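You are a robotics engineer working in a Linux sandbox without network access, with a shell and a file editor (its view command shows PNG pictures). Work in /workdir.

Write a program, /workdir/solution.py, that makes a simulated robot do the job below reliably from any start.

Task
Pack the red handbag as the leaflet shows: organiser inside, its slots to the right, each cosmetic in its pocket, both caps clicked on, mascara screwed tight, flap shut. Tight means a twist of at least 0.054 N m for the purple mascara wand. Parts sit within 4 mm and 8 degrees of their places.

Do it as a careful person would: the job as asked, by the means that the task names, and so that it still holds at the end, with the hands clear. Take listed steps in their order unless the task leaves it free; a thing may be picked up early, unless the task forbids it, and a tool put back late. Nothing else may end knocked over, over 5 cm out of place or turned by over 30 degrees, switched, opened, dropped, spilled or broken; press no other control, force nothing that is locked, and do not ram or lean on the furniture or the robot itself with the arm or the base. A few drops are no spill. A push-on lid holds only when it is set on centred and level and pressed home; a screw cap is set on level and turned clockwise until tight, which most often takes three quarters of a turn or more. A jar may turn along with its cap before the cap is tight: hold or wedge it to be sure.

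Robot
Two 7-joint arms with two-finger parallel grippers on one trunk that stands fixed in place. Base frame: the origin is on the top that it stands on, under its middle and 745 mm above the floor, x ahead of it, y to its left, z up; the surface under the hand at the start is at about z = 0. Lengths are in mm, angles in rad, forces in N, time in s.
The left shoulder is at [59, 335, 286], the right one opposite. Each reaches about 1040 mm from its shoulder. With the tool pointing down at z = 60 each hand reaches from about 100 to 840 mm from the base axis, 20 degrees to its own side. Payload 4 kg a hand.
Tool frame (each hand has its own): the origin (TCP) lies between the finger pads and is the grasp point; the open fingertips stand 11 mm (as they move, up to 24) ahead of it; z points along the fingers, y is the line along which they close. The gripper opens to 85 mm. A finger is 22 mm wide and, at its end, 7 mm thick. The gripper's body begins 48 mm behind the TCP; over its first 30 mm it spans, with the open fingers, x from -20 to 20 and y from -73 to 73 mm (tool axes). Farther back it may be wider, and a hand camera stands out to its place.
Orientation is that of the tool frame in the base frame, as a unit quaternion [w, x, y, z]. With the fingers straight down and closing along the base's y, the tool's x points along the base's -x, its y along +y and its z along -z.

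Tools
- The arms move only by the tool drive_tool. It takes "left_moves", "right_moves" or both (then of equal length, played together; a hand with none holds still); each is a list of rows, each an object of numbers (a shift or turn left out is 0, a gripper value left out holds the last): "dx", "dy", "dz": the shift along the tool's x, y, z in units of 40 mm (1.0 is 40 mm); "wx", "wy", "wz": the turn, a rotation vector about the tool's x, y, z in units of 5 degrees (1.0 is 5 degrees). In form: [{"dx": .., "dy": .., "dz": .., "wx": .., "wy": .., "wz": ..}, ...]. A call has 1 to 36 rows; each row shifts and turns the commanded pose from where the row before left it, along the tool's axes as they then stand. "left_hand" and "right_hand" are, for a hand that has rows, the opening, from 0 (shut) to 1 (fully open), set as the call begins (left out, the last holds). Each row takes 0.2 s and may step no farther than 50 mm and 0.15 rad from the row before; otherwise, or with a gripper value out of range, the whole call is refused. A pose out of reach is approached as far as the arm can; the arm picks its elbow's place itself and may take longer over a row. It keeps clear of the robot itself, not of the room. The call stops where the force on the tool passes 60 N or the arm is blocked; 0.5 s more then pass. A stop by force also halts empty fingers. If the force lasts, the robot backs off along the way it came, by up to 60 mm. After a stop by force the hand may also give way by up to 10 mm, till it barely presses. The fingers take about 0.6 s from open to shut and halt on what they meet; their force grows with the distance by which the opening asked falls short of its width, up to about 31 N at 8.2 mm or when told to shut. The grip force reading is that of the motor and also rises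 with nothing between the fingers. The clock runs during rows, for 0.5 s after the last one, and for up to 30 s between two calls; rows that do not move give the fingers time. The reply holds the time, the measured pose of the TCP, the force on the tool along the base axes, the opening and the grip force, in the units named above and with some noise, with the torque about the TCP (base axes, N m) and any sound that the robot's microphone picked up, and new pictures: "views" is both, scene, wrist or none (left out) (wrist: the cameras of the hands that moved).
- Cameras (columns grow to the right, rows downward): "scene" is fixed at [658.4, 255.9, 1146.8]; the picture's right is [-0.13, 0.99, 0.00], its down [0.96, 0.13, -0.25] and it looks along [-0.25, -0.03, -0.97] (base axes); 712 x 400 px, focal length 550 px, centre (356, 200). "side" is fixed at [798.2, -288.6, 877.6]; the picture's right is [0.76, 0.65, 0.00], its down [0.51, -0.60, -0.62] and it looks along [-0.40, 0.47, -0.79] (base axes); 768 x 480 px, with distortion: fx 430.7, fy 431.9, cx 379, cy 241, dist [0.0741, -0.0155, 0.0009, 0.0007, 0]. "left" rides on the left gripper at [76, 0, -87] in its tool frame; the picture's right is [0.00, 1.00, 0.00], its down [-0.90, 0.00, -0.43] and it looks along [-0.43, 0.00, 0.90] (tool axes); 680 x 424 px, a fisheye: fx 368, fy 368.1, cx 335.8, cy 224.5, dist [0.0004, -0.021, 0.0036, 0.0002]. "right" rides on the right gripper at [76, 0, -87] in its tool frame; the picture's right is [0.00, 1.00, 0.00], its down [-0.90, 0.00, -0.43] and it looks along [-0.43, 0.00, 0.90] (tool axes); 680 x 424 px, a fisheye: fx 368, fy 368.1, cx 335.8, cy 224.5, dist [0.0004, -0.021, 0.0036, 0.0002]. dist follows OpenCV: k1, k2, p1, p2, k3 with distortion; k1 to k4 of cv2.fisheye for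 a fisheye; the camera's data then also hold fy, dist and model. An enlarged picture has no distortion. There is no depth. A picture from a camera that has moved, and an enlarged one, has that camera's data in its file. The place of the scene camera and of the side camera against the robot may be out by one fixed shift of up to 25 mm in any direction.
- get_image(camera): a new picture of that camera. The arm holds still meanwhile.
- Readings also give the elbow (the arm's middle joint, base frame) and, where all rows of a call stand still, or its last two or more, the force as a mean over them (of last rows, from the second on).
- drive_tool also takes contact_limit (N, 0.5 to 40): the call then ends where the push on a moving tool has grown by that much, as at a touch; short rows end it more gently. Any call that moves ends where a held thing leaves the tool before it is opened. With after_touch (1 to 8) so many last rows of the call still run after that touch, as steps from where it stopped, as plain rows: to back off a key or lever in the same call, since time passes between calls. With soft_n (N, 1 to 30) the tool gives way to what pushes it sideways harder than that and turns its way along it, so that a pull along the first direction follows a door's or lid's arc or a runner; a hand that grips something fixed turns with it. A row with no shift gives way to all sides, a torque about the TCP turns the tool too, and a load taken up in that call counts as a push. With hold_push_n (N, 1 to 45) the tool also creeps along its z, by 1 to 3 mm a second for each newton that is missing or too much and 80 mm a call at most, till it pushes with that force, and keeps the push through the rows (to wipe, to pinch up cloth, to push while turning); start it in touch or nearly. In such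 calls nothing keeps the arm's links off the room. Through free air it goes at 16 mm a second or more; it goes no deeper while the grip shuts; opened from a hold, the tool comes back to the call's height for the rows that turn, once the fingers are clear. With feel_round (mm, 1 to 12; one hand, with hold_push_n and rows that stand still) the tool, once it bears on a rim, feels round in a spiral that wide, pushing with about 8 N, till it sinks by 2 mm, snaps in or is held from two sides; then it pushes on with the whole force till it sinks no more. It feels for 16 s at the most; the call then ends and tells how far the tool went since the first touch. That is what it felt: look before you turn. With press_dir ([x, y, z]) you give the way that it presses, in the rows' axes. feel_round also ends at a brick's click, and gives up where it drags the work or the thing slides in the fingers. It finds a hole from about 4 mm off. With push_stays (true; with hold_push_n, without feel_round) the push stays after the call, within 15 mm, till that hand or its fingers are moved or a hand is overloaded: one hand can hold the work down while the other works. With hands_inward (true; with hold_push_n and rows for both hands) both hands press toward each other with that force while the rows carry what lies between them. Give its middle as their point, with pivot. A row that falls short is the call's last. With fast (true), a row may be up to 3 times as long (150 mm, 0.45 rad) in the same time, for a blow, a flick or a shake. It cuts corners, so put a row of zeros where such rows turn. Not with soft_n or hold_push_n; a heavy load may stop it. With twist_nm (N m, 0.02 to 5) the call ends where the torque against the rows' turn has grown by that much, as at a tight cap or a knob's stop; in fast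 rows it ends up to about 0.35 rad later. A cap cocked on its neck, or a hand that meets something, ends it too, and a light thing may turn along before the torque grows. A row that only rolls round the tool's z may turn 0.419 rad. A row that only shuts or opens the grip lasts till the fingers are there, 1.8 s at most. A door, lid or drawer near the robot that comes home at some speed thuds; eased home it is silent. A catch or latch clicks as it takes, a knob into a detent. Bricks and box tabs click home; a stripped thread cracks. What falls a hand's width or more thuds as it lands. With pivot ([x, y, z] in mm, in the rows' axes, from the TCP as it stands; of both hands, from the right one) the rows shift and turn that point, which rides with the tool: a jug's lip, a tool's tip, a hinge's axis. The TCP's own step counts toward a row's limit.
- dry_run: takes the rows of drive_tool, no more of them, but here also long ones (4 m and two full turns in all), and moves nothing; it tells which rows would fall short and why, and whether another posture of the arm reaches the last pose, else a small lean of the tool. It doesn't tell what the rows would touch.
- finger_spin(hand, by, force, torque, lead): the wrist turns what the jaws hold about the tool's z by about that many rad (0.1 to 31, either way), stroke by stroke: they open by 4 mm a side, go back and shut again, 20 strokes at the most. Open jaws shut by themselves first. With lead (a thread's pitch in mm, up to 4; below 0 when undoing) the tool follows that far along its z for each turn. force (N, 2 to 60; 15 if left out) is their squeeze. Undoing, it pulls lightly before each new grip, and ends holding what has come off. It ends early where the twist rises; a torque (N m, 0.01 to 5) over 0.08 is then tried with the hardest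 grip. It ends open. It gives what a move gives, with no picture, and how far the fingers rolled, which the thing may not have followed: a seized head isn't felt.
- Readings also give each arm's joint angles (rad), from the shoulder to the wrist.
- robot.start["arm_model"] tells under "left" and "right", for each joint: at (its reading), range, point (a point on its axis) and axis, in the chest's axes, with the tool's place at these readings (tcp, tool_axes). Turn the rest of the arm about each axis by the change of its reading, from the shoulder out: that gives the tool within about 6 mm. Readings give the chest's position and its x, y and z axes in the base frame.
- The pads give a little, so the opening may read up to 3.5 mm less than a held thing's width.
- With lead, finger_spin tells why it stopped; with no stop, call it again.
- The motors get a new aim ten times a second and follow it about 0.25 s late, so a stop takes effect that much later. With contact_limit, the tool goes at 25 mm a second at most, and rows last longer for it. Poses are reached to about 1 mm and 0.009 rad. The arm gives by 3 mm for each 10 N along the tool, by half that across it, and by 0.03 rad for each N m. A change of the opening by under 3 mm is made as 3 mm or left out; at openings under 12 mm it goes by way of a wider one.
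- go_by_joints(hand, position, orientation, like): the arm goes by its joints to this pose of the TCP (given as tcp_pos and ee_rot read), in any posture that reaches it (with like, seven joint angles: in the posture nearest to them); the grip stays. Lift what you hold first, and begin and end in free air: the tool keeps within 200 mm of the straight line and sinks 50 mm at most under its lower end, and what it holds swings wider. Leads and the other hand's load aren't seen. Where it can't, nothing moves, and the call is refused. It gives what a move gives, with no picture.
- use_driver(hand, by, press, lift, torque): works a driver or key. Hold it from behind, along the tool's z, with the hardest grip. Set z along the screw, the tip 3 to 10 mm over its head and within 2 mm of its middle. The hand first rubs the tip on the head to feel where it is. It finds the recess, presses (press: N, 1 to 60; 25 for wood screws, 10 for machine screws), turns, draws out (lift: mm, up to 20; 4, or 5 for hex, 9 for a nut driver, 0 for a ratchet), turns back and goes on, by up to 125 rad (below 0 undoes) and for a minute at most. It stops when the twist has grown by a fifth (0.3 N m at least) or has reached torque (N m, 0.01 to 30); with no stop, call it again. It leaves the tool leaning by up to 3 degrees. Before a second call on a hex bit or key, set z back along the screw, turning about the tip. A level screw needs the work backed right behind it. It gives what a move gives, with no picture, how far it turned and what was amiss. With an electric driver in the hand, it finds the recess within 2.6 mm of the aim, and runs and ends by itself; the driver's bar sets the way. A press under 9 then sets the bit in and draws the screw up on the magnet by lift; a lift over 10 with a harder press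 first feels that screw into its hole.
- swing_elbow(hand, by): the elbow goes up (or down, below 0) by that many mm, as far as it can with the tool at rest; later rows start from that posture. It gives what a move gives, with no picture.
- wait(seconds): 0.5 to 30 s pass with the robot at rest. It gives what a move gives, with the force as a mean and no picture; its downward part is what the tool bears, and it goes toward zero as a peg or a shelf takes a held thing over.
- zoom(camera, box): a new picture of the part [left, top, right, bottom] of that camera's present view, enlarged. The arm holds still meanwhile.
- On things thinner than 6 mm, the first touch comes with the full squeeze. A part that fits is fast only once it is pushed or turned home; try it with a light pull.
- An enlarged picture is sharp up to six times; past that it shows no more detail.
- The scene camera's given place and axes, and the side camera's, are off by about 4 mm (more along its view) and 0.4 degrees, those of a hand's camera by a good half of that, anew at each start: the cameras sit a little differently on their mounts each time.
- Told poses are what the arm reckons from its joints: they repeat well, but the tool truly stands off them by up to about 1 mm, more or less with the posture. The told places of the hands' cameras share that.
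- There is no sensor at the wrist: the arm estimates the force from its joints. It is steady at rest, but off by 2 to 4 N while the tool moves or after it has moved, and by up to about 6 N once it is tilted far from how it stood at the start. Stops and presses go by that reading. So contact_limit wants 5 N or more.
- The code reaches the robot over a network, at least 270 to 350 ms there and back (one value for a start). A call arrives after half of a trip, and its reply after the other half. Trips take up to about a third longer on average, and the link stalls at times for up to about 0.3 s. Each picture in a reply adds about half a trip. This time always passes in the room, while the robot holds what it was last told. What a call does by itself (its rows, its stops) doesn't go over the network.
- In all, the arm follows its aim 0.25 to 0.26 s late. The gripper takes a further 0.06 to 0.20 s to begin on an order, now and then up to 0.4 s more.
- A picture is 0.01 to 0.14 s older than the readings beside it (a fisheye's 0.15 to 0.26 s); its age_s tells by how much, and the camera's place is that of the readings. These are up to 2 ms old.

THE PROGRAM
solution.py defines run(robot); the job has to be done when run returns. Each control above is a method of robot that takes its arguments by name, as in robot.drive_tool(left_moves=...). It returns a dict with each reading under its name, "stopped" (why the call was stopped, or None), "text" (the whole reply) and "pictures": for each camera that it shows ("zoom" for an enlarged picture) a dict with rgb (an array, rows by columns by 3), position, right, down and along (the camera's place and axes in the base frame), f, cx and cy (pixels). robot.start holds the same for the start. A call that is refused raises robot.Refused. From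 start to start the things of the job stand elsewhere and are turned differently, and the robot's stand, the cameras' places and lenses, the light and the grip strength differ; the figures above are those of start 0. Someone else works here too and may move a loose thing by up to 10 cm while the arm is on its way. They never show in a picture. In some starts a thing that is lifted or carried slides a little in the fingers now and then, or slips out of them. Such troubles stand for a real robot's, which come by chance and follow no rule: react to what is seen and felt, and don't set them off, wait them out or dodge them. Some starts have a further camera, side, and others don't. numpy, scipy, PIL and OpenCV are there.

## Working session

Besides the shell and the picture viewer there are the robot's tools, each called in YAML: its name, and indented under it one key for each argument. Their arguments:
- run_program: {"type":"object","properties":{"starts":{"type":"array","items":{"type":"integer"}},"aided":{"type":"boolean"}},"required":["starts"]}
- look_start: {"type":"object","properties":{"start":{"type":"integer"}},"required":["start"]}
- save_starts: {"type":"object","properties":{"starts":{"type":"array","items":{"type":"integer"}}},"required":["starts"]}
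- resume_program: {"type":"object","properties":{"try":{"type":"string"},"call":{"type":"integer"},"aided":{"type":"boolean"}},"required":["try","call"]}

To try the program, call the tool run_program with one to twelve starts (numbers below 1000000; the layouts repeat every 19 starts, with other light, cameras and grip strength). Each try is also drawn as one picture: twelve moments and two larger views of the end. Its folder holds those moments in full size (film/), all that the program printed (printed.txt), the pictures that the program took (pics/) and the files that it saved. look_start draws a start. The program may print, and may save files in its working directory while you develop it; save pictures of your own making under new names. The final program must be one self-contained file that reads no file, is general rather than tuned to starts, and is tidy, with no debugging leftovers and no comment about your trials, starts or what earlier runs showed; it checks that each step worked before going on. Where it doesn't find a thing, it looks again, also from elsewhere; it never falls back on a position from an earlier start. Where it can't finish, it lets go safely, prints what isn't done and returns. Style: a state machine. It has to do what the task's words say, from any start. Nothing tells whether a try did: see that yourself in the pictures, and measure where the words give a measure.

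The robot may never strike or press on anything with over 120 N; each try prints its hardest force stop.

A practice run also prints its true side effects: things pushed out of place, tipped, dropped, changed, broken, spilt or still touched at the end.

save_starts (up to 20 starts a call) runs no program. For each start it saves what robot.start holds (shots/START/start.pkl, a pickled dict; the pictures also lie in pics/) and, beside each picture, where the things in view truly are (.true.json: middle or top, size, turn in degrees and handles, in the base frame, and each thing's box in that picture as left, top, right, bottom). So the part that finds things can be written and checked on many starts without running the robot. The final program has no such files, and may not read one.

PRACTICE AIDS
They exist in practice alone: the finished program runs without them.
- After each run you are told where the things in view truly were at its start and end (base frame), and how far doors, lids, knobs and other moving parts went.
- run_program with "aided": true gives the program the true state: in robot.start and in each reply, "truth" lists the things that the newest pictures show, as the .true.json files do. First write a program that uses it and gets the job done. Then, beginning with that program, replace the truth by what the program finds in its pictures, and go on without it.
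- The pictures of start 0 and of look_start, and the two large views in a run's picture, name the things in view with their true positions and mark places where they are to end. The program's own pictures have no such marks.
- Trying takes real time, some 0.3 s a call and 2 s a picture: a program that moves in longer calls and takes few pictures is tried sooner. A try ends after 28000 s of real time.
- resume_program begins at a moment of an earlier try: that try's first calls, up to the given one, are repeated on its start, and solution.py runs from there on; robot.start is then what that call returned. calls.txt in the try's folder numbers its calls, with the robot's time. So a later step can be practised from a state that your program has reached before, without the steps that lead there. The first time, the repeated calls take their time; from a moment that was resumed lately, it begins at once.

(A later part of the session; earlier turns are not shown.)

```bash
cd /workdir && ls -la . src dev && cat src/a_motion.py
```

```text
.:
total 48
drwxr-xr-x 10 agent agent 4096 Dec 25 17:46 .
drwxr-xr-x 22 root  root  4096 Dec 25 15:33 ..
drwxr-xr-x  3 agent agent 4096 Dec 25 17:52 dev
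drwxr-xr-x  2 agent agent 4096 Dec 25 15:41 my
drwxr-xr-x  3 agent agent 4096 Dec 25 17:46 old
drwxr-xr-x  2 agent agent 4096 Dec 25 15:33 pics
drwxr-xr-x 38 agent agent 4096 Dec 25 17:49 runs
drwxr-xr-x 21 agent agent 4096 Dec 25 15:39 shots
-rw-r--r--  1 agent agent  675 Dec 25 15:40 show_truth.py
-rw-r--r--  1 agent agent 1072 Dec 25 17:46 solution.py
drwxr-xr-x  2 agent agent 4096 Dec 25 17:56 src
drwxr-xr-x  3 agent agent 4096 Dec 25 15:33 start0

dev:
total 52
drwxr-xr-x  3 agent agent 4096 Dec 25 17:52 .
drwxr-xr-x 10 agent agent 4096 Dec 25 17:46 ..
drwxr-xr-x  2 agent agent 4096 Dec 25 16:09 __pycache__
-rw-r--r--  1 agent agent 3905 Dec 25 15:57 base.py
-rw-r--r--  1 agent agent 1755 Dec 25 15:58 cam.py
-rw-r--r--  1 agent agent 3239 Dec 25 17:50 dv.py
-rw-r--r--  1 agent agent 1970 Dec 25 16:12 exp.py
-rw-r--r--  1 agent agent 1013 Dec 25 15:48 kin.py
-rw-r--r--  1 agent agent 1047 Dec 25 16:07 m1.py
-rw-r--r--  1 agent agent  786 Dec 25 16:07 m2.py
-rw-r--r--  1 agent agent  483 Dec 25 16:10 m3.py
-rw-r--r--  1 agent agent  957 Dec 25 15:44 mont.py
-rw-r--r--  1 agent agent  708 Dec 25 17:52 tr.py

src:
total 56
drwxr-xr-x  2 agent agent  4096 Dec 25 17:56 .
drwxr-xr-x 10 agent agent  4096 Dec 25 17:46 ..
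-rw-r--r--  1 agent agent  9016 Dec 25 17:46 a_motion.py
-rw-r--r--  1 agent agent 11082 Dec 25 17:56 b_view.py
-rw-r--r--  1 agent agent 10868 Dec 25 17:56 c_models.py
-rw-r--r--  1 agent agent 10879 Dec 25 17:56 d_world.py
"""Packs the handbag as its leaflet shows. Lengths are in mm, angles in rad, forces in N."""
import cv2
import numpy as np
from scipy.optimize import least_squares
from scipy.spatial.transform import Rotation

UP = np.array([0.0, 0.0, 1.0])
QUARTER = np.pi / 2


class Trouble(Exception):
    """A step did not work; the state machine decides whether to try it again."""


# ---------------------------------------------------------------- geometry

def rotvec(v):
    return cv2.Rodrigues(np.asarray(v, float))[0]


def unrot(matrix):
    return Rotation.from_matrix(matrix).as_rotvec()


def about_z(angle):
    c, s = np.cos(angle), np.sin(angle)
    return np.array([[c, -s, 0.0], [s, c, 0.0], [0.0, 0.0, 1.0]])


def wrap(angle):
    return (angle + np.pi) % (2 * np.pi) - np.pi


def unit(v):
    v = np.asarray(v, float)
    return v / (np.linalg.norm(v, axis=-1, keepdims=True) + 1e-12)


def at_height(p, z):
    return np.array([p[0], p[1], z], float)


def heading(angle):
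    return np.array([np.cos(angle), np.sin(angle), 0.0])


def bearing(v):
    return float(np.arctan2(v[1], v[0]))


def apart(p, q):
    return float(np.hypot(p[0] - q[0], p[1] - q[1]))


class Place:
    """Where a thing or a hand is: its origin and its axes."""

    def __init__(self, origin, axes=np.eye(3)):
        self.origin, self.axes = np.array(origin, float), np.array(axes, float)

    @classmethod
    def level(cls, p, yaw):
        return cls(p, about_z(yaw))

    @classmethod
    def hand(cls, p, psi, lean=0.0):
        """Fingers down, camera on the side psi; a positive lean swings the fingertips toward the camera."""
        return cls(p, about_z(psi) @ np.diag([1.0, -1.0, -1.0]) @ rotvec([0.0, lean, 0.0]))

    @property
    def yaw(self):
        return bearing(self.axes[:, 0])

    @property
    def psi(self):
        return bearing([-self.axes[1, 1], self.axes[0, 1]])

    @property
    def axis(self):
        return self.axes[:, 2]

    def out(self, q):
        return np.asarray(q, float) @ self.axes.T + self.origin

    def within(self, p):
        return (np.asarray(p, float) - self.origin) @ self.axes

    def shifted(self, by):
        return Place(self.origin + by, self.axes)

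    def raised_to(self, z):
        return Place(at_height(self.origin, z), self.axes)

    def nudged(self, change):
        """Shifted, and turned about its origin, by amounts along its own axes."""
        return Place(self.out(change[:3]), self.axes @ rotvec(change[3:]))

    def __matmul__(self, inner):
        return Place(self.out(inner.origin), self.axes @ inner.axes)

    def inverse(self):
        return Place(self.within(np.zeros(3)), self.axes.T)


def tip_reach(opening):
    """How far the fingertips stand ahead of the TCP at this opening."""
    return float(np.interp(opening, [0, 20, 40, 60, 85], [24.2, 23.8, 22.0, 18.6, 11.0]))


# ---------------------------------------------------------------- arms

class Arm:
    """One arm, moved to poses in the base frame."""

    def __init__(self, robot, side):
        self.robot, self.side = robot, side
        self.reading = robot.start
        model = robot.start["arm_model"][side]
        chest = np.array(robot.start["chest position"], float)
        self.zero = np.array(model["at"])
        self.limits = np.array(model["range"])
        self.points = np.array(model["point"]) + chest
        self.axes = unit(model["axis"])
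        self.tool = Place(np.array(model["tcp"]) + chest, np.array(model["tool_axes"]).T)
        self.shoulder = self.points[1]
        self.sign = 1.0 if side == "right" else -1.0

    def read(self, name):
        return self.reading[f"{self.side}_{name}"]

    @property
    def pose(self):
        w, x, y, z = self.read("ee_rot")
        return Place(self.read("tcp_pos"), Rotation.from_quat([x, y, z, w]).as_matrix())

    @property
    def opening(self):
        return self.read("opening")

    @property
    def lift(self):
        """The upward force on the tool."""
        return self.read("contact_force")[2]

    def heard(self, *sounds):
        lines = [line for line in self.reading["text"].splitlines() if "heard" in line]
        return any(sound in line for sound in sounds for line in lines)

    def call(self, name, **arguments):
        try:
            self.reading = getattr(self.robot, name)(**arguments)
        except self.robot.Refused as refusal:
            raise Trouble(f"{name} was refused: {refusal}") from refusal

    def forward(self, joints):
        turn, shift = np.eye(3), np.zeros(3)
        for point, axis, angle in zip(self.points, self.axes, joints - self.zero):
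            step = rotvec(axis * angle)
            shift = shift + turn @ (point - step @ point)
            turn = turn @ step
        return Place(shift, turn) @ self.tool

    def radial(self, p):
        return bearing(p - self.shoulder)

    def twist(self, pose):
        """The wrist's roll at this pose: zero with the camera facing away from the shoulder."""
        return wrap(pose.psi - self.radial(pose.origin))

    def posture(self, pose):
        """Joint angles with the elbow up for this pose, and by how much they miss it."""
        low, high = self.limits[:, 0] + 0.1, self.limits[:, 1] - 0.1
        wrist = pose.out([0, 0, -300])
        seed = [self.sign * self.radial(wrist), 0.5, 0, 1.7, 0, 0.9, self.sign * wrap(pose.psi - self.radial(wrist))]
        seed = np.clip(seed, low + 1e-3, high - 1e-3)
        weights = np.array([0.1, 0.1, 1.0, 0.1, 0.2, 0.1, 0.05])

        def miss(joints):
            got = self.forward(joints)
            return np.r_[got.origin - pose.origin, 300 * unrot(got.axes @ pose.axes.T), weights * (joints - seed)]

        fit = least_squares(miss, seed, bounds=(low, high), max_nfev=30)
        return fit.x, float(np.linalg.norm(fit.fun[:6]))

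    def reaches(self, pose):
        wrist = np.linalg.norm(pose.out([0, 0, -300]) - self.shoulder)
        return abs(self.twist(pose)) < 2.7 and 270 < wrist < 715 and self.posture(pose)[1] < 1.0

    def jump(self, pose):
        """Go by the joints, through free air, into the elbow-up posture."""
        x, y, z, w = Rotation.from_matrix(pose.axes).as_quat()
        self.call("go_by_joints", hand=self.side, position=pose.origin.tolist(), orientation=[w, x, y, z],
                  like=self.posture(pose)[0].tolist())

    def between(self, start, goal, step):
        """Poses along the straight line, turning the way round that keeps the wrist off its stops."""
        yaw = self.twist(goal) - self.twist(start) + wrap(self.radial(goal.origin) - self.radial(start.origin))
        rest = unrot((about_z(yaw) @ start.axes).T @ goal.axes)
        shift = goal.origin - start.origin
        turns = (abs(yaw) + np.linalg.norm(rest)) / min(0.145, 0.012 * step + 0.02)
        count = max(1, int(np.ceil(max(np.linalg.norm(shift) / step, turns))))
        return [Place(start.origin + share * shift, about_z(share * yaw) @ start.axes @ rotvec(share * rest))
                for share in np.arange(1, count + 1) / count]

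    def drive(self, rows, opening=None, **options):
        """Play rows of (shift, turn) in the tool's axes; tell whether none was stopped."""
        moves = [dict(zip(("dx", "dy", "dz", "wx", "wy", "wz"), (np.array(row) / ([40] * 3 + [np.radians(5)] * 3)).tolist()))
                 for row in rows]
        if opening is not None:
            options[f"{self.side}_hand"] = float(np.clip(opening / 85.0, 0.0, 1.0))
        for first in range(0, len(moves), 36):
            self.call("drive_tool", **{f"{self.side}_moves": moves[first:first + 36]}, **options)
            if self.reading["stopped"]:
                return False
        return True

    def follow(self, poses, rest=1, **options):
        """Pass through these poses, a row each, and stand still for some more rows."""
        steps = [a.inverse() @ b for a, b in zip([self.pose] + poses, poses)]
        return self.drive([np.r_[s.origin, unrot(s.axes)] for s in steps] + [np.zeros(6)] * rest, **options)

    def go(self, *goals, step=45.0, **options):
        """Move along straight lines through the goals; tell whether the last was reached."""
        poses = [self.pose]
        for goal in goals:
            poses += [poses[-1]] * (len(poses) > 1) + self.between(poses[-1], goal, step)
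        return self.follow(poses[1:], **options) and self.off(goals[-1]) < 8.0

    def off(self, goal):
        """How far the hand is from the goal, counting 100 mm for each rad."""
        miss = goal.inverse() @ self.pose
        return float(np.linalg.norm(np.r_[miss.origin, 100 * unrot(miss.axes)]))

    def settle(self, goal, within=0.6, **options):
        """Take up what a move left over."""
        for _ in range(3):
            if self.off(goal) < within or not self.go(goal, step=10.0, **options):
                break

    def grip(self, opening):
        """Set the jaws and give the opening they came to."""
        self.drive([np.zeros(6)], opening)
        return self.opening
```

```bash
cd /workdir && cat src/b_view.py src/c_models.py
```

```text
# ---------------------------------------------------------------- pictures

CAMERA_AT = np.array([76.0, 0.0, -87.0])
CAMERA_AXES = unit([[0.0, 1.0, 0.0], [-0.9033, 0.0, -0.4291], [-0.4291, 0.0, 0.9033]])
MIXED = np.array([[0.3, 0.3, 0.3], [1.0, -1.0, 0.0], [0.5, 0.5, -1.0]])
# Against the grey of the board: hue and how far it may stray (degrees), range of saturation, range of value.
COLOURS = {"red": (350, 18, 0.28, 1.0, 0.06, 1.3), "pink": (343, 16, 0.16, 0.42, 0.55, 3.0),
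           "gold": (44, 11.5, 0.32, 1.0, 0.25, 3.0), "orange": (25, 7.5, 0.42, 1.0, 0.3, 3.0),
           "beige": (22, 11, 0.14, 0.38, 0.3, 3.0), "teal": (178, 22, 0.22, 1.0, 0.15, 3.0),
           "purple": (266, 20, 0.2, 1.0, 0.1, 3.0), "black": (0, 180, 0.0, 0.25, 0.0, 0.45)}
# By how much each colour exceeds its surroundings in red, green and blue.
SENSES = {"gold": [0.5, 0.3, -0.8], "red": [0.9, -0.7, -0.2], "purple": [0.2, -0.8, 0.6], "teal": [-0.9, 0.5, 0.4],
          "orange": [0.8, 0.0, -0.8], "pink": [0.8, -0.8, 0.0], "black": [-0.33, -0.33, -0.33]}


class Camera:
    """What is learnt about a camera: its shift and turn away from where it is told to be, and its grey."""

    def __init__(self, picture):
        self.picture, self.mount = picture, np.zeros(6)
        self.grey = np.median(picture["rgb"].reshape(-1, 3), 0)


class View:
    """A picture with its camera and, for a hand's camera, the shape of that hand."""

    def __init__(self, picture, camera, hand=None):
        self.picture, self.camera, self.hand = picture, camera, hand
        self.rgb = cv2.GaussianBlur(picture["rgb"].astype(np.float32), (0, 0), 0.7)
        self.height, self.width = self.rgb.shape[:2]
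        self.told_axes = np.array([picture[k] for k in ("right", "down", "along")], float)
        self.told_at = np.array(picture["position"], float)
        self.focal = np.array([picture["f"], picture.get("fy", picture["f"])], float)
        self.centre = np.array([picture["cx"], picture["cy"]], float) - 0.5

    def frame(self, mount=None):
        mount = self.camera.mount if mount is None else mount
        return rotvec(mount[3:]) @ self.told_axes, self.told_at + self.told_axes.T @ mount[:3]

    @property
    def eye(self):
        return self.frame()[1]

    def tool(self):
        """The pose of the hand that carries this camera."""
        axes = self.told_axes.T @ CAMERA_AXES
        return Place(self.told_at - axes @ CAMERA_AT, axes)

    def project(self, points, mount=None):
        axes, eye = self.frame(mount)
        q = (np.asarray(points, float) - eye) @ axes.T
        model, k = self.picture.get("model"), self.picture.get("dist")
        if model == "fisheye":
            r = np.hypot(q[..., 0], q[..., 1]) + 1e-9
            a = np.minimum(np.arctan2(r, q[..., 2]), 1.5)
            flat = q[..., :2] * (a * (1 + k[0] * a**2 + k[1] * a**4 + k[2] * a**6 + k[3] * a**8) / r)[..., None]
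        else:
            flat = q[..., :2] / np.maximum(q[..., 2:], 1.0)
            if model == "radial":
                r2 = np.minimum((flat**2).sum(-1, keepdims=True), 2.0)
                flat = flat * (1 + k[0] * r2 + k[1] * r2**2)
        return flat * self.focal + self.centre

    def rays(self, pixels):
        flat = (np.asarray(pixels, float) - self.centre) / self.focal
        model, k = self.picture.get("model"), self.picture.get("dist")
        seen = np.linalg.norm(flat, axis=-1, keepdims=True) + 1e-9
        a = seen
        for _ in range(8 * bool(model)):
            a = seen / (1 + k[0] * a**2 + k[1] * a**4 + (k[2] * a**6 + k[3] * a**8) * (model == "fisheye"))
        side, ahead = (np.sin(a), np.cos(a)) if model == "fisheye" else (a, np.ones_like(a))
        return unit(np.concatenate([flat / seen * side, ahead], -1) @ self.frame()[0])

    def on_level(self, pixels, z):
        rays, eye = self.rays(pixels), self.eye
        return eye + rays * (z - eye[2]) / np.minimum(rays[..., 2:], -1e-3)

    def shows(self, pixels, margin=3):
        return ((pixels >= margin) & (pixels <= [self.width - 1 - margin, self.height - 1 - margin])).all(-1)

    def sample(self, image, pixels):
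        flat = pixels.reshape(len(pixels), -1, 2).astype(np.float32)
        found = cv2.remap(image, flat[..., 0], flat[..., 1], cv2.INTER_LINEAR, borderMode=cv2.BORDER_REPLICATE)
        return found.reshape(pixels.shape[:-1] + image.shape[2:])

    def coloured(self, colour, pixels=None):
        """Which of these pixels, or of all, have this colour."""
        rgb = self.rgb if pixels is None else self.sample(self.rgb, pixels[:, None])
        hue, saturation, value = cv2.split(cv2.cvtColor((rgb / self.camera.grey).astype(np.float32), cv2.COLOR_RGB2HSV))
        middle, stray, pale, strong, dark, bright = COLOURS[colour]
        mask = (np.abs((hue - middle + 180) % 360 - 180) <= stray) & (pale <= saturation) & (saturation <= strong)
        mask &= (dark <= value) & (value <= bright)
        return mask if pixels is None else mask[:, 0]

    def edges(self, points, tangents, outward, reach, colour):
        """Search across each model edge, reach mm either way, for the best step from outside to this colour.

        With no colour, any step will do.
        Gives the pixels found, the normals, mm per pixel and the height of each step.
        """
        pixels = self.project(points)
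        along = unit(self.project(points + 0.2 * tangents) - pixels)
        normals = np.stack([along[:, 1], -along[:, 0]], 1)
        normals *= np.where(((self.project(points + 0.2 * outward) - pixels) * normals).sum(1) < 0, -1, 1)[:, None]
        scale = np.maximum((points - self.eye) @ self.told_axes[2], 20.0) / self.focal[0]
        half = int(np.clip(np.ceil(reach / np.median(scale)), 2, 70))
        offsets = np.arange(-half - 2, half + 3)
        grid = pixels[:, None] + offsets[None, :, None] * normals[:, None]
        profile = sum(self.sample(self.rgb, grid + k * along[:, None]) for k in (-3, -1.5, 0, 1.5, 3)) / 5
        step = (profile[:, 1:-3] - profile[:, 3:-1]) * 0.7 + (profile[:, :-4] - profile[:, 4:]) * 0.3
        score = np.linalg.norm(step @ MIXED.T, axis=2) if colour is None else step @ SENSES[colour]
        peaks = np.zeros_like(score)
        inner = score[:, 1:-1]
        peaks[:, 1:-1] = inner * ((inner >= score[:, :-2]) & (inner >= score[:, 2:]))
        best = np.clip((peaks * (1 - 0.5 * (offsets[2:-2] / half) ** 2)).argmax(1), 1, score.shape[1] - 2)
        index = np.arange(len(points))
        before, top, after = (score[index, best + k] for k in (-1, 0, 1))
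        fine = np.clip(0.5 * (before - after) / np.minimum(before - 2 * top + after, -1e-3), -0.5, 0.5)
        found = pixels + (best - half + fine)[:, None] * normals
        return found, normals, scale, peaks[index, best] * self.shows(found) * self.shows(pixels)


def fit_edges(views, outline, guess, spread, reaches=(4.0, 2.0, 1.0, 0.6), mount_spread=None):
    """Fit a model's parameters to the edges in the views, and on request the camera's mount with them.

    outline(parameters, view, hide) gives groups of (points, tangents, outward, colour, visible).
    Gives the parameters and the share of the visible outline that lies on an edge.
    """
    guess, spread = np.array(guess, float), np.array(spread, float)
    count, mount = len(guess), views[0].camera.mount
    if mount_spread is not None:
        guess, spread = np.r_[guess, mount], np.r_[spread, mount_spread]
    now, share = np.zeros(len(guess)), 0.0
    for reach in reaches:
        values = guess + now * spread
        found, total = [], 0
        for view in views:
            for number, (points, tangents, outward, colour, visible) in enumerate(outline(values[:count], view, True)):
                keep = np.flatnonzero(visible & view.shows(view.project(points)))
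                if len(keep):
                    pixels, normals, scale, height = view.edges(points[keep], tangents[keep], outward[keep], reach, colour)
                    good = height > 2.5
                    weight = np.clip(height / 10.0, 0.3, 1.0)
                    found.append((view, number, keep[good], pixels[good], normals[good], scale[good], weight[good]))
                    total += len(keep)
        if sum(len(f[2]) for f in found) < 8:
            return values[:count], 0.0
        weights = np.concatenate([f[6] for f in found])
        pixel_size = np.concatenate([f[5] for f in found])

        def misses(x):
            values = guess + x * spread
            trial = values[count:] if mount_spread is not None else None
            groups = {id(view): outline(values[:count], view, False) for view in views}
            return np.concatenate([((view.project(groups[id(view)][number][0][keep], trial) - pixels) * normals).sum(1)
                                   * scale for view, number, keep, pixels, normals, scale, _ in found])

        miss = misses(now)
        slopes = np.stack([(misses(now + 0.01 * e) - miss) / 0.01 for e in np.eye(len(now))], 1)
        change, width = np.zeros(len(now)), np.maximum(0.25 * reach, 0.5 * pixel_size)
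        for _ in range(12):
            w = weights / (1 + ((miss + slopes @ change) / width) ** 2) ** 2 / (3.0 * width) ** 2
            change = -np.linalg.solve(slopes.T @ (slopes * w[:, None]) + np.eye(len(now)), slopes.T @ (w * miss) + now)
        now = now + change
        share = float((np.abs(miss + slopes @ change) < np.maximum(0.35, 0.8 * pixel_size)).sum() / total)
        if mount_spread is not None:
            mount[:] = (guess + now * spread)[count:]
    return (guess + now * spread)[:count], share


def ring(centre, radius, count=36, axes=np.eye(3)):
    """Points, tangents and outward directions of a circle about the third of the axes."""
    a = np.arange(count) * 2 * np.pi / count
    outward = np.cos(a)[:, None] * axes[:, 0] + np.sin(a)[:, None] * axes[:, 1]
    return np.asarray(centre) + radius * outward, np.cross(axes[:, 2], outward), outward


def oblong(centre, half_x, half_y, corner=0.0, counts=(10, 10)):
    """The same for a level rectangle with rounded corners."""
    parts = []
    for k in range(4):
        out, tangent = heading(k * np.pi / 2), heading((k + 1) * np.pi / 2)
        depth, half = (half_x, half_y) if k % 2 == 0 else (half_y, half_x)
        s = (np.arange(counts[k % 2]) + 0.5) / counts[k % 2] * 2 - 1
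        points = depth * out + s[:, None] * (half - max(corner, 1.0)) * tangent
        parts.append((points, np.tile(tangent, (len(s), 1)), np.tile(out, (len(s), 1))))
        if corner > 3:
            arc = np.array([heading((k + a) * np.pi / 2) for a in (0.15, 0.38, 0.62, 0.85)])
            parts.append(((depth - corner) * out + (half - corner) * tangent + corner * arc, np.cross(UP, arc), arc))
    points, tangents, outward = (np.concatenate(p) for p in zip(*parts))
    return points + centre, tangents, outward


def joined(curves):
    return tuple(np.concatenate(p) for p in zip(*curves))


def placed(curve, origin, axes):
    points, tangents, outward = curve
    return points @ axes.T + origin, tangents @ axes.T, outward @ axes.T
# ---------------------------------------------------------------- the things of the job
# The bag's frame has x toward its front and y toward the right end of the leaflet's drawings.

BOARD_TOP, RIM, BAG_FLOOR = 22.0, 137.0, 28.0
HINGE, FLAP_OPEN, FLAP_LONG, FLAP_LIP = np.array([-46.0, 0.0, 140.0]), np.radians(172.0), 98.8, 66.0
DECK, POCKET_FLOOR, PLAY = 35.0, 7.0, 0.4
FACES = np.array([heading(k * np.pi / 8) for k in range(8)] + [UP])


class Solid:
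    """A box with rounded upright edges, which is a cylinder when they are fully round."""

    def __init__(self, half, low, high, corner=0.0, colour=None, at=(0.0, 0.0), frame=Place(np.zeros(3))):
        self.half, self.corner, self.colour = np.array([*half, (high - low) / 2]), corner, colour
        self.place = frame @ Place([*at, (low + high) / 2])
        self.reach = np.abs(FACES) @ (self.half - [corner, corner, 0]) + corner * (FACES[:, 2] == 0)

    def distance(self, q):
        q = np.abs(self.place.within(q)) - self.half + [self.corner, self.corner, 0]
        x, y, height = q[..., 0], q[..., 1], q[..., 2]
        side = np.hypot(np.maximum(x, 0), np.maximum(y, 0)) + np.minimum(np.maximum(x, y), 0) - self.corner
        return np.hypot(np.maximum(side, 0), np.maximum(height, 0)) + np.minimum(np.maximum(side, height), 0)

    def crossing(self, eye, rays):
        """How far along each ray it enters and leaves; infinitely far where it misses."""
        start, speed = FACES @ self.place.within(eye), rays @ (self.place.axes @ FACES.T) + 1e-12
        span = self.reach / np.abs(speed)
        enters, leaves = (-start / speed - span).max(-1), (-start / speed + span).min(-1)
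        return np.where((enters < leaves) & (leaves > 0), enters, np.inf), leaves

    def skin(self, spacing):
        counts = np.maximum(2, 2 * (self.half[1::-1] - self.corner) / spacing).astype(int)
        round_ = self.corner >= self.half[:2].max()
        border = ring([0, 0, 0], self.corner, 16)[0] if round_ else oblong([0, 0, 0], *self.half[:2], self.corner, counts)[0]
        levels = np.linspace(-self.half[2], self.half[2], 2 + int(2 * self.half[2] / spacing))
        ends = [0.5 * border[::2] + z * UP for z in levels[[0, -1]]]
        return self.place.out(np.concatenate([border + z * UP for z in levels] + ends))


def disc(radius, low, high, colour=None, at=(0.0, 0.0)):
    return Solid((radius, radius), low, high, radius, colour, at)


class Thing:
    """Something made of solids, described in its own frame with z up and its foot at the origin."""

    def __init__(self, name, colour, solids):
        self.name, self.colour, self.solids = name, colour, solids
        corners = np.concatenate([s.place.out(s.half * (np.indices((2, 2, 2)).reshape(3, -1).T * 2 - 1)) for s in solids])
        self.corners, self.length, self.half = corners, corners[:, 2].max(), np.abs(corners[:, :2]).max(0)
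        self.middle = (corners.max(0) + corners.min(0)) / 2
        self.radius = float(np.linalg.norm(corners - self.middle, axis=1).max())

    def distance(self, q):
        return np.min([solid.distance(q) for solid in self.solids], 0)

    def entries(self, eye, rays):
        return np.array([solid.crossing(eye, rays)[0] for solid in self.solids])

    def skin(self, spacing=8.0):
        return np.concatenate([solid.skin(spacing) for solid in self.solids])


class Turned(Thing):
    """A round thing, as sections (from, to, radius at from, radius at to, colour) along its axis."""

    def __init__(self, name, colour, sections, grip, hollow=None):
        super().__init__(name, colour, [disc((r0 + r1) / 2, z0, z1, tint) for z0, z1, r0, r1, tint in sections])
        self.sections, self.grip, self.hollow = sections, grip, hollow

    def outline(self, eye):
        """The contour as seen from eye, as groups of (points, tangents, outward, colour, visible)."""
        groups, away, toward = [], max(np.hypot(eye[0], eye[1]), self.half[0] + 0.5), bearing(eye)
        for k, (z0, z1, r0, r1, colour) in enumerate(self.sections):
            share = np.linspace(0, 1, max(2, int((z1 - z0) / 2.5)) + 2)[1:-1, None]
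            curves, visible = [], []
            for side in (-1, 1):
                out = heading(toward + side * np.arccos(r0 / away))
                points = (z0 + share * (z1 - z0)) * UP + r0 * out
                curves.append((points, np.tile(UP, (len(share), 1)), np.tile(out, (len(share), 1))))
                visible.append(np.full(len(share), r0 == r1 and away > r0 + 3))
            below = self.sections[k - 1][3] if k else 0.0
            above = self.sections[k + 1][2] if k + 1 < len(self.sections) else 0.0
            for z, r, face, step in ((z0, r0, -1.0, r0 - below), (z1, r1, 1.0, r1 - above)):
                if step > 1.0:
                    points, tangents, out = ring([0, 0, z - 0.3 * face], r - 0.2, 32)
                    curves.append((points, tangents, out + face * UP))
                    visible.append(((eye - points) * out).sum(1) * (eye[2] - z) * face < 0)
            groups.append((*joined(curves), colour, np.concatenate(visible)))
        return groups


class Slab(Thing):
    """A flat box that stands on its edge, long along its x."""

    hollow = None

    def __init__(self, name, colour, half, length, grip):
        super().__init__(name, colour, [Solid(half, 0.0, length, colour=colour)])
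        self.grip = grip

    def outline(self, eye):
        half, curves, visible = self.solids[0].half, [], []
        for k in range(3):
            along, first, second = np.roll(np.eye(3), -k, 0)
            s = np.linspace(-1, 1, int(np.clip(half[k] / 1.5, 4, 60)))[:, None] * (half[k] - 2.0)
            for a in (first, -first):
                for b in (second, -second):
                    centre = self.middle + (a + b) * half
                    curves.append((centre + s * along, np.tile(along, (len(s), 1)), np.tile(a + b, (len(s), 1))))
                    visible.append(np.full(len(s), ((eye - centre) @ a) * ((eye - centre) @ b) < 0))
        return [(*joined(curves), self.colour, np.concatenate(visible))]


LIPSTICK = Turned("lipstick", "gold", [(0, 34, 9.5, 9.5, "gold"), (34, 56.5, 6.9, 6.9, "gold"), (56.5, 65, 5.7, 5.7, "red"),
                                       (65, 71, 5.7, 2.0, "red")], grip=43.0)
MASCARA = Turned("mascara", "purple", [(0, 62, 8.0, 8.0, "purple")], grip=46.0, hollow=(62.0, 3.5))
PERFUME = Turned("perfume", "teal", [(0, 60, 11.5, 11.5, "teal"), (60, 72, 7.6, 7.6, None), (72, 80, 6.2, 6.2, None)], grip=44.0)
SERUM = Turned("serum", "orange", [(0, 50, 14.0, 14.0, "orange"), (50, 55, 13.0, 9.0, "orange"), (55, 69, 9.5, 9.5, None),
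                                   (69, 93, 6.0, 6.0, None)], grip=57.0)
LIPSTICK_CAP = Turned("lipstick cap", "gold", [(0, 42, 9.5, 9.5, "gold")], grip=28.0, hollow=(0.0, 7.0))
PERFUME_CAP = Turned("perfume cap", "teal", [(0, 26, 11.5, 11.5, "teal")], grip=10.0, hollow=(0.0, 7.5))
WAND = Turned("mascara wand", "purple", [(0, 18, 2.6, 2.6, "black"), (18, 48, 1.6, 1.6, "black"), (48, 83, 8.0, 8.0, "purple")],
              grip=69.0)
CARTON = Slab("highlighter carton", "pink", (23.0, 8.0), 72.0, grip=54.0)
COMPACT = Slab("blusher compact", "black", (22.0, 6.0), 60.0, grip=47.0)
BOARD = Slab("work board", None, (160.0, 380.0), BOARD_TOP, grip=None)
STAND = Thing("wand stand", None, [disc(22.0, 0.0, 5.0), disc(7.0, 5.0, 54.0)])

POCKETS = {LIPSTICK: -96.0, MASCARA: -64.0, PERFUME: -31.0, SERUM: 33.0, CARTON: 69.0, COMPACT: 101.0}
SEATS = {PERFUME_CAP: (PERFUME, 60.0), LIPSTICK_CAP: (LIPSTICK, 34.0), WAND: (MASCARA, 14.0)}
# The board's own places for the things, in its frame.
RESTS = {LIPSTICK: (25, -330, 10), MASCARA: (25, -260, 10), PERFUME: (25, -190, 10), LIPSTICK_CAP: (105, -330, 10),
         WAND: (105, -260, 28), PERFUME_CAP: (105, -190, 22), SERUM: (70, 200, 22), CARTON: (-40, 220, 10),
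         COMPACT: (-40, 300, 10), STAND: (105, -260, 22)}


class Organiser(Thing):
    grip, hollow = 72.0, None

    def __init__(self):
        super().__init__("organiser", "beige", [Solid((33.0, 116.0), 0.0, DECK, 16.5, "beige"),
                                                Solid((22.0, 5.0), DECK, 100.0, colour="beige")])
        self.border = oblong([0, 0, DECK], 33.0, 116.0, 16.5, (6, 36))
        self.mouths = joined([oblong([0, y, DECK], *(thing.half + 0.5), counts=(5, 12)) if isinstance(thing, Slab)
                              else ring([0, y, DECK], thing.half[0] + PLAY) for thing, y in POCKETS.items()])

    def outline(self, eye):
        facing_away = ((self.border[0] - eye) * self.border[2]).sum(1) > 0
        return [(*self.mouths, "black", np.ones(len(self.mouths[0]), bool)), (*self.border, None, facing_away)]


class Bag(Thing):
    """The hollow bag, with its flap turned open by this angle."""

    def __init__(self, flap):
        hinge = Place(HINGE, rotvec([0, -flap, 0]))
        super().__init__("handbag", "red", [Solid((44.2, 123.6), BOARD_TOP, RIM, 28.0, "red"),
                                            Solid((FLAP_LONG / 2, 127.0), -2.5, 2.5, 0.0, "red", (FLAP_LONG / 2, 0), hinge),
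                                            Solid((2.5, 127.0), -FLAP_LIP, 0.0, 0.0, "red", (FLAP_LONG - 2.5, 0), hinge)])
        self.inside = Solid((41.2, 120.6), BAG_FLOOR, 2000.0, 25.0)
        self.rim = oblong([0, 0, RIM - 0.7], 44.2, 123.6, 28.0, (10, 40))

    def distance(self, q):
        shell = np.maximum(self.solids[0].distance(q), -self.inside.distance(q))
        return np.min([shell] + [solid.distance(q) for solid in self.solids[1:]], 0)

    def entries(self, eye, rays):
        found, (enters, leaves) = super().entries(eye, rays), self.inside.crossing(eye, rays)
        found[0] = np.where((enters <= found[0]) & (found[0] < leaves), leaves, found[0])
        return found

    def outline(self, eye):
        points, _, outward = self.rim
        return [(*self.rim, "red", (((points - eye) * outward).sum(1) > 0) & (points[:, 0] > -30))]


def hand_shape(opening):
    """The hand and wrist, in the tool's frame."""
    tip, half, solids = tip_reach(opening), opening / 2, []
    for side in (-1, 1):
        for wide, inner, outer, near, far in ((11, half, half + 7, 0, 6.5), (11, half, half + 13.3, 6.5, 40),
                                              (14, half, half + 32, 40, 52), (16, half / 2, half + 44, 52, 72)):
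            solids.append(Solid((wide, (outer - inner) / 2), tip - far, tip - near, at=(0, side * (inner + outer) / 2)))
    solids += [Solid((20, 66 + opening / 12), -90, -47), disc(39, -170, -88), disc(47, -320, -170),
               Solid((13, 18), -128, -84, at=(-43, 0)), Solid((21, 22), -124, -79, at=(81, 0)),
               Solid((23, 46), -175, -124, at=(63, 0))]
    for solid in solids:
        solid.colour = "hand"
    return Thing("hand", None, solids)


ORGANISER, BAG, SHUT_BAG = Organiser(), Bag(FLAP_OPEN), Bag(0.0)
```

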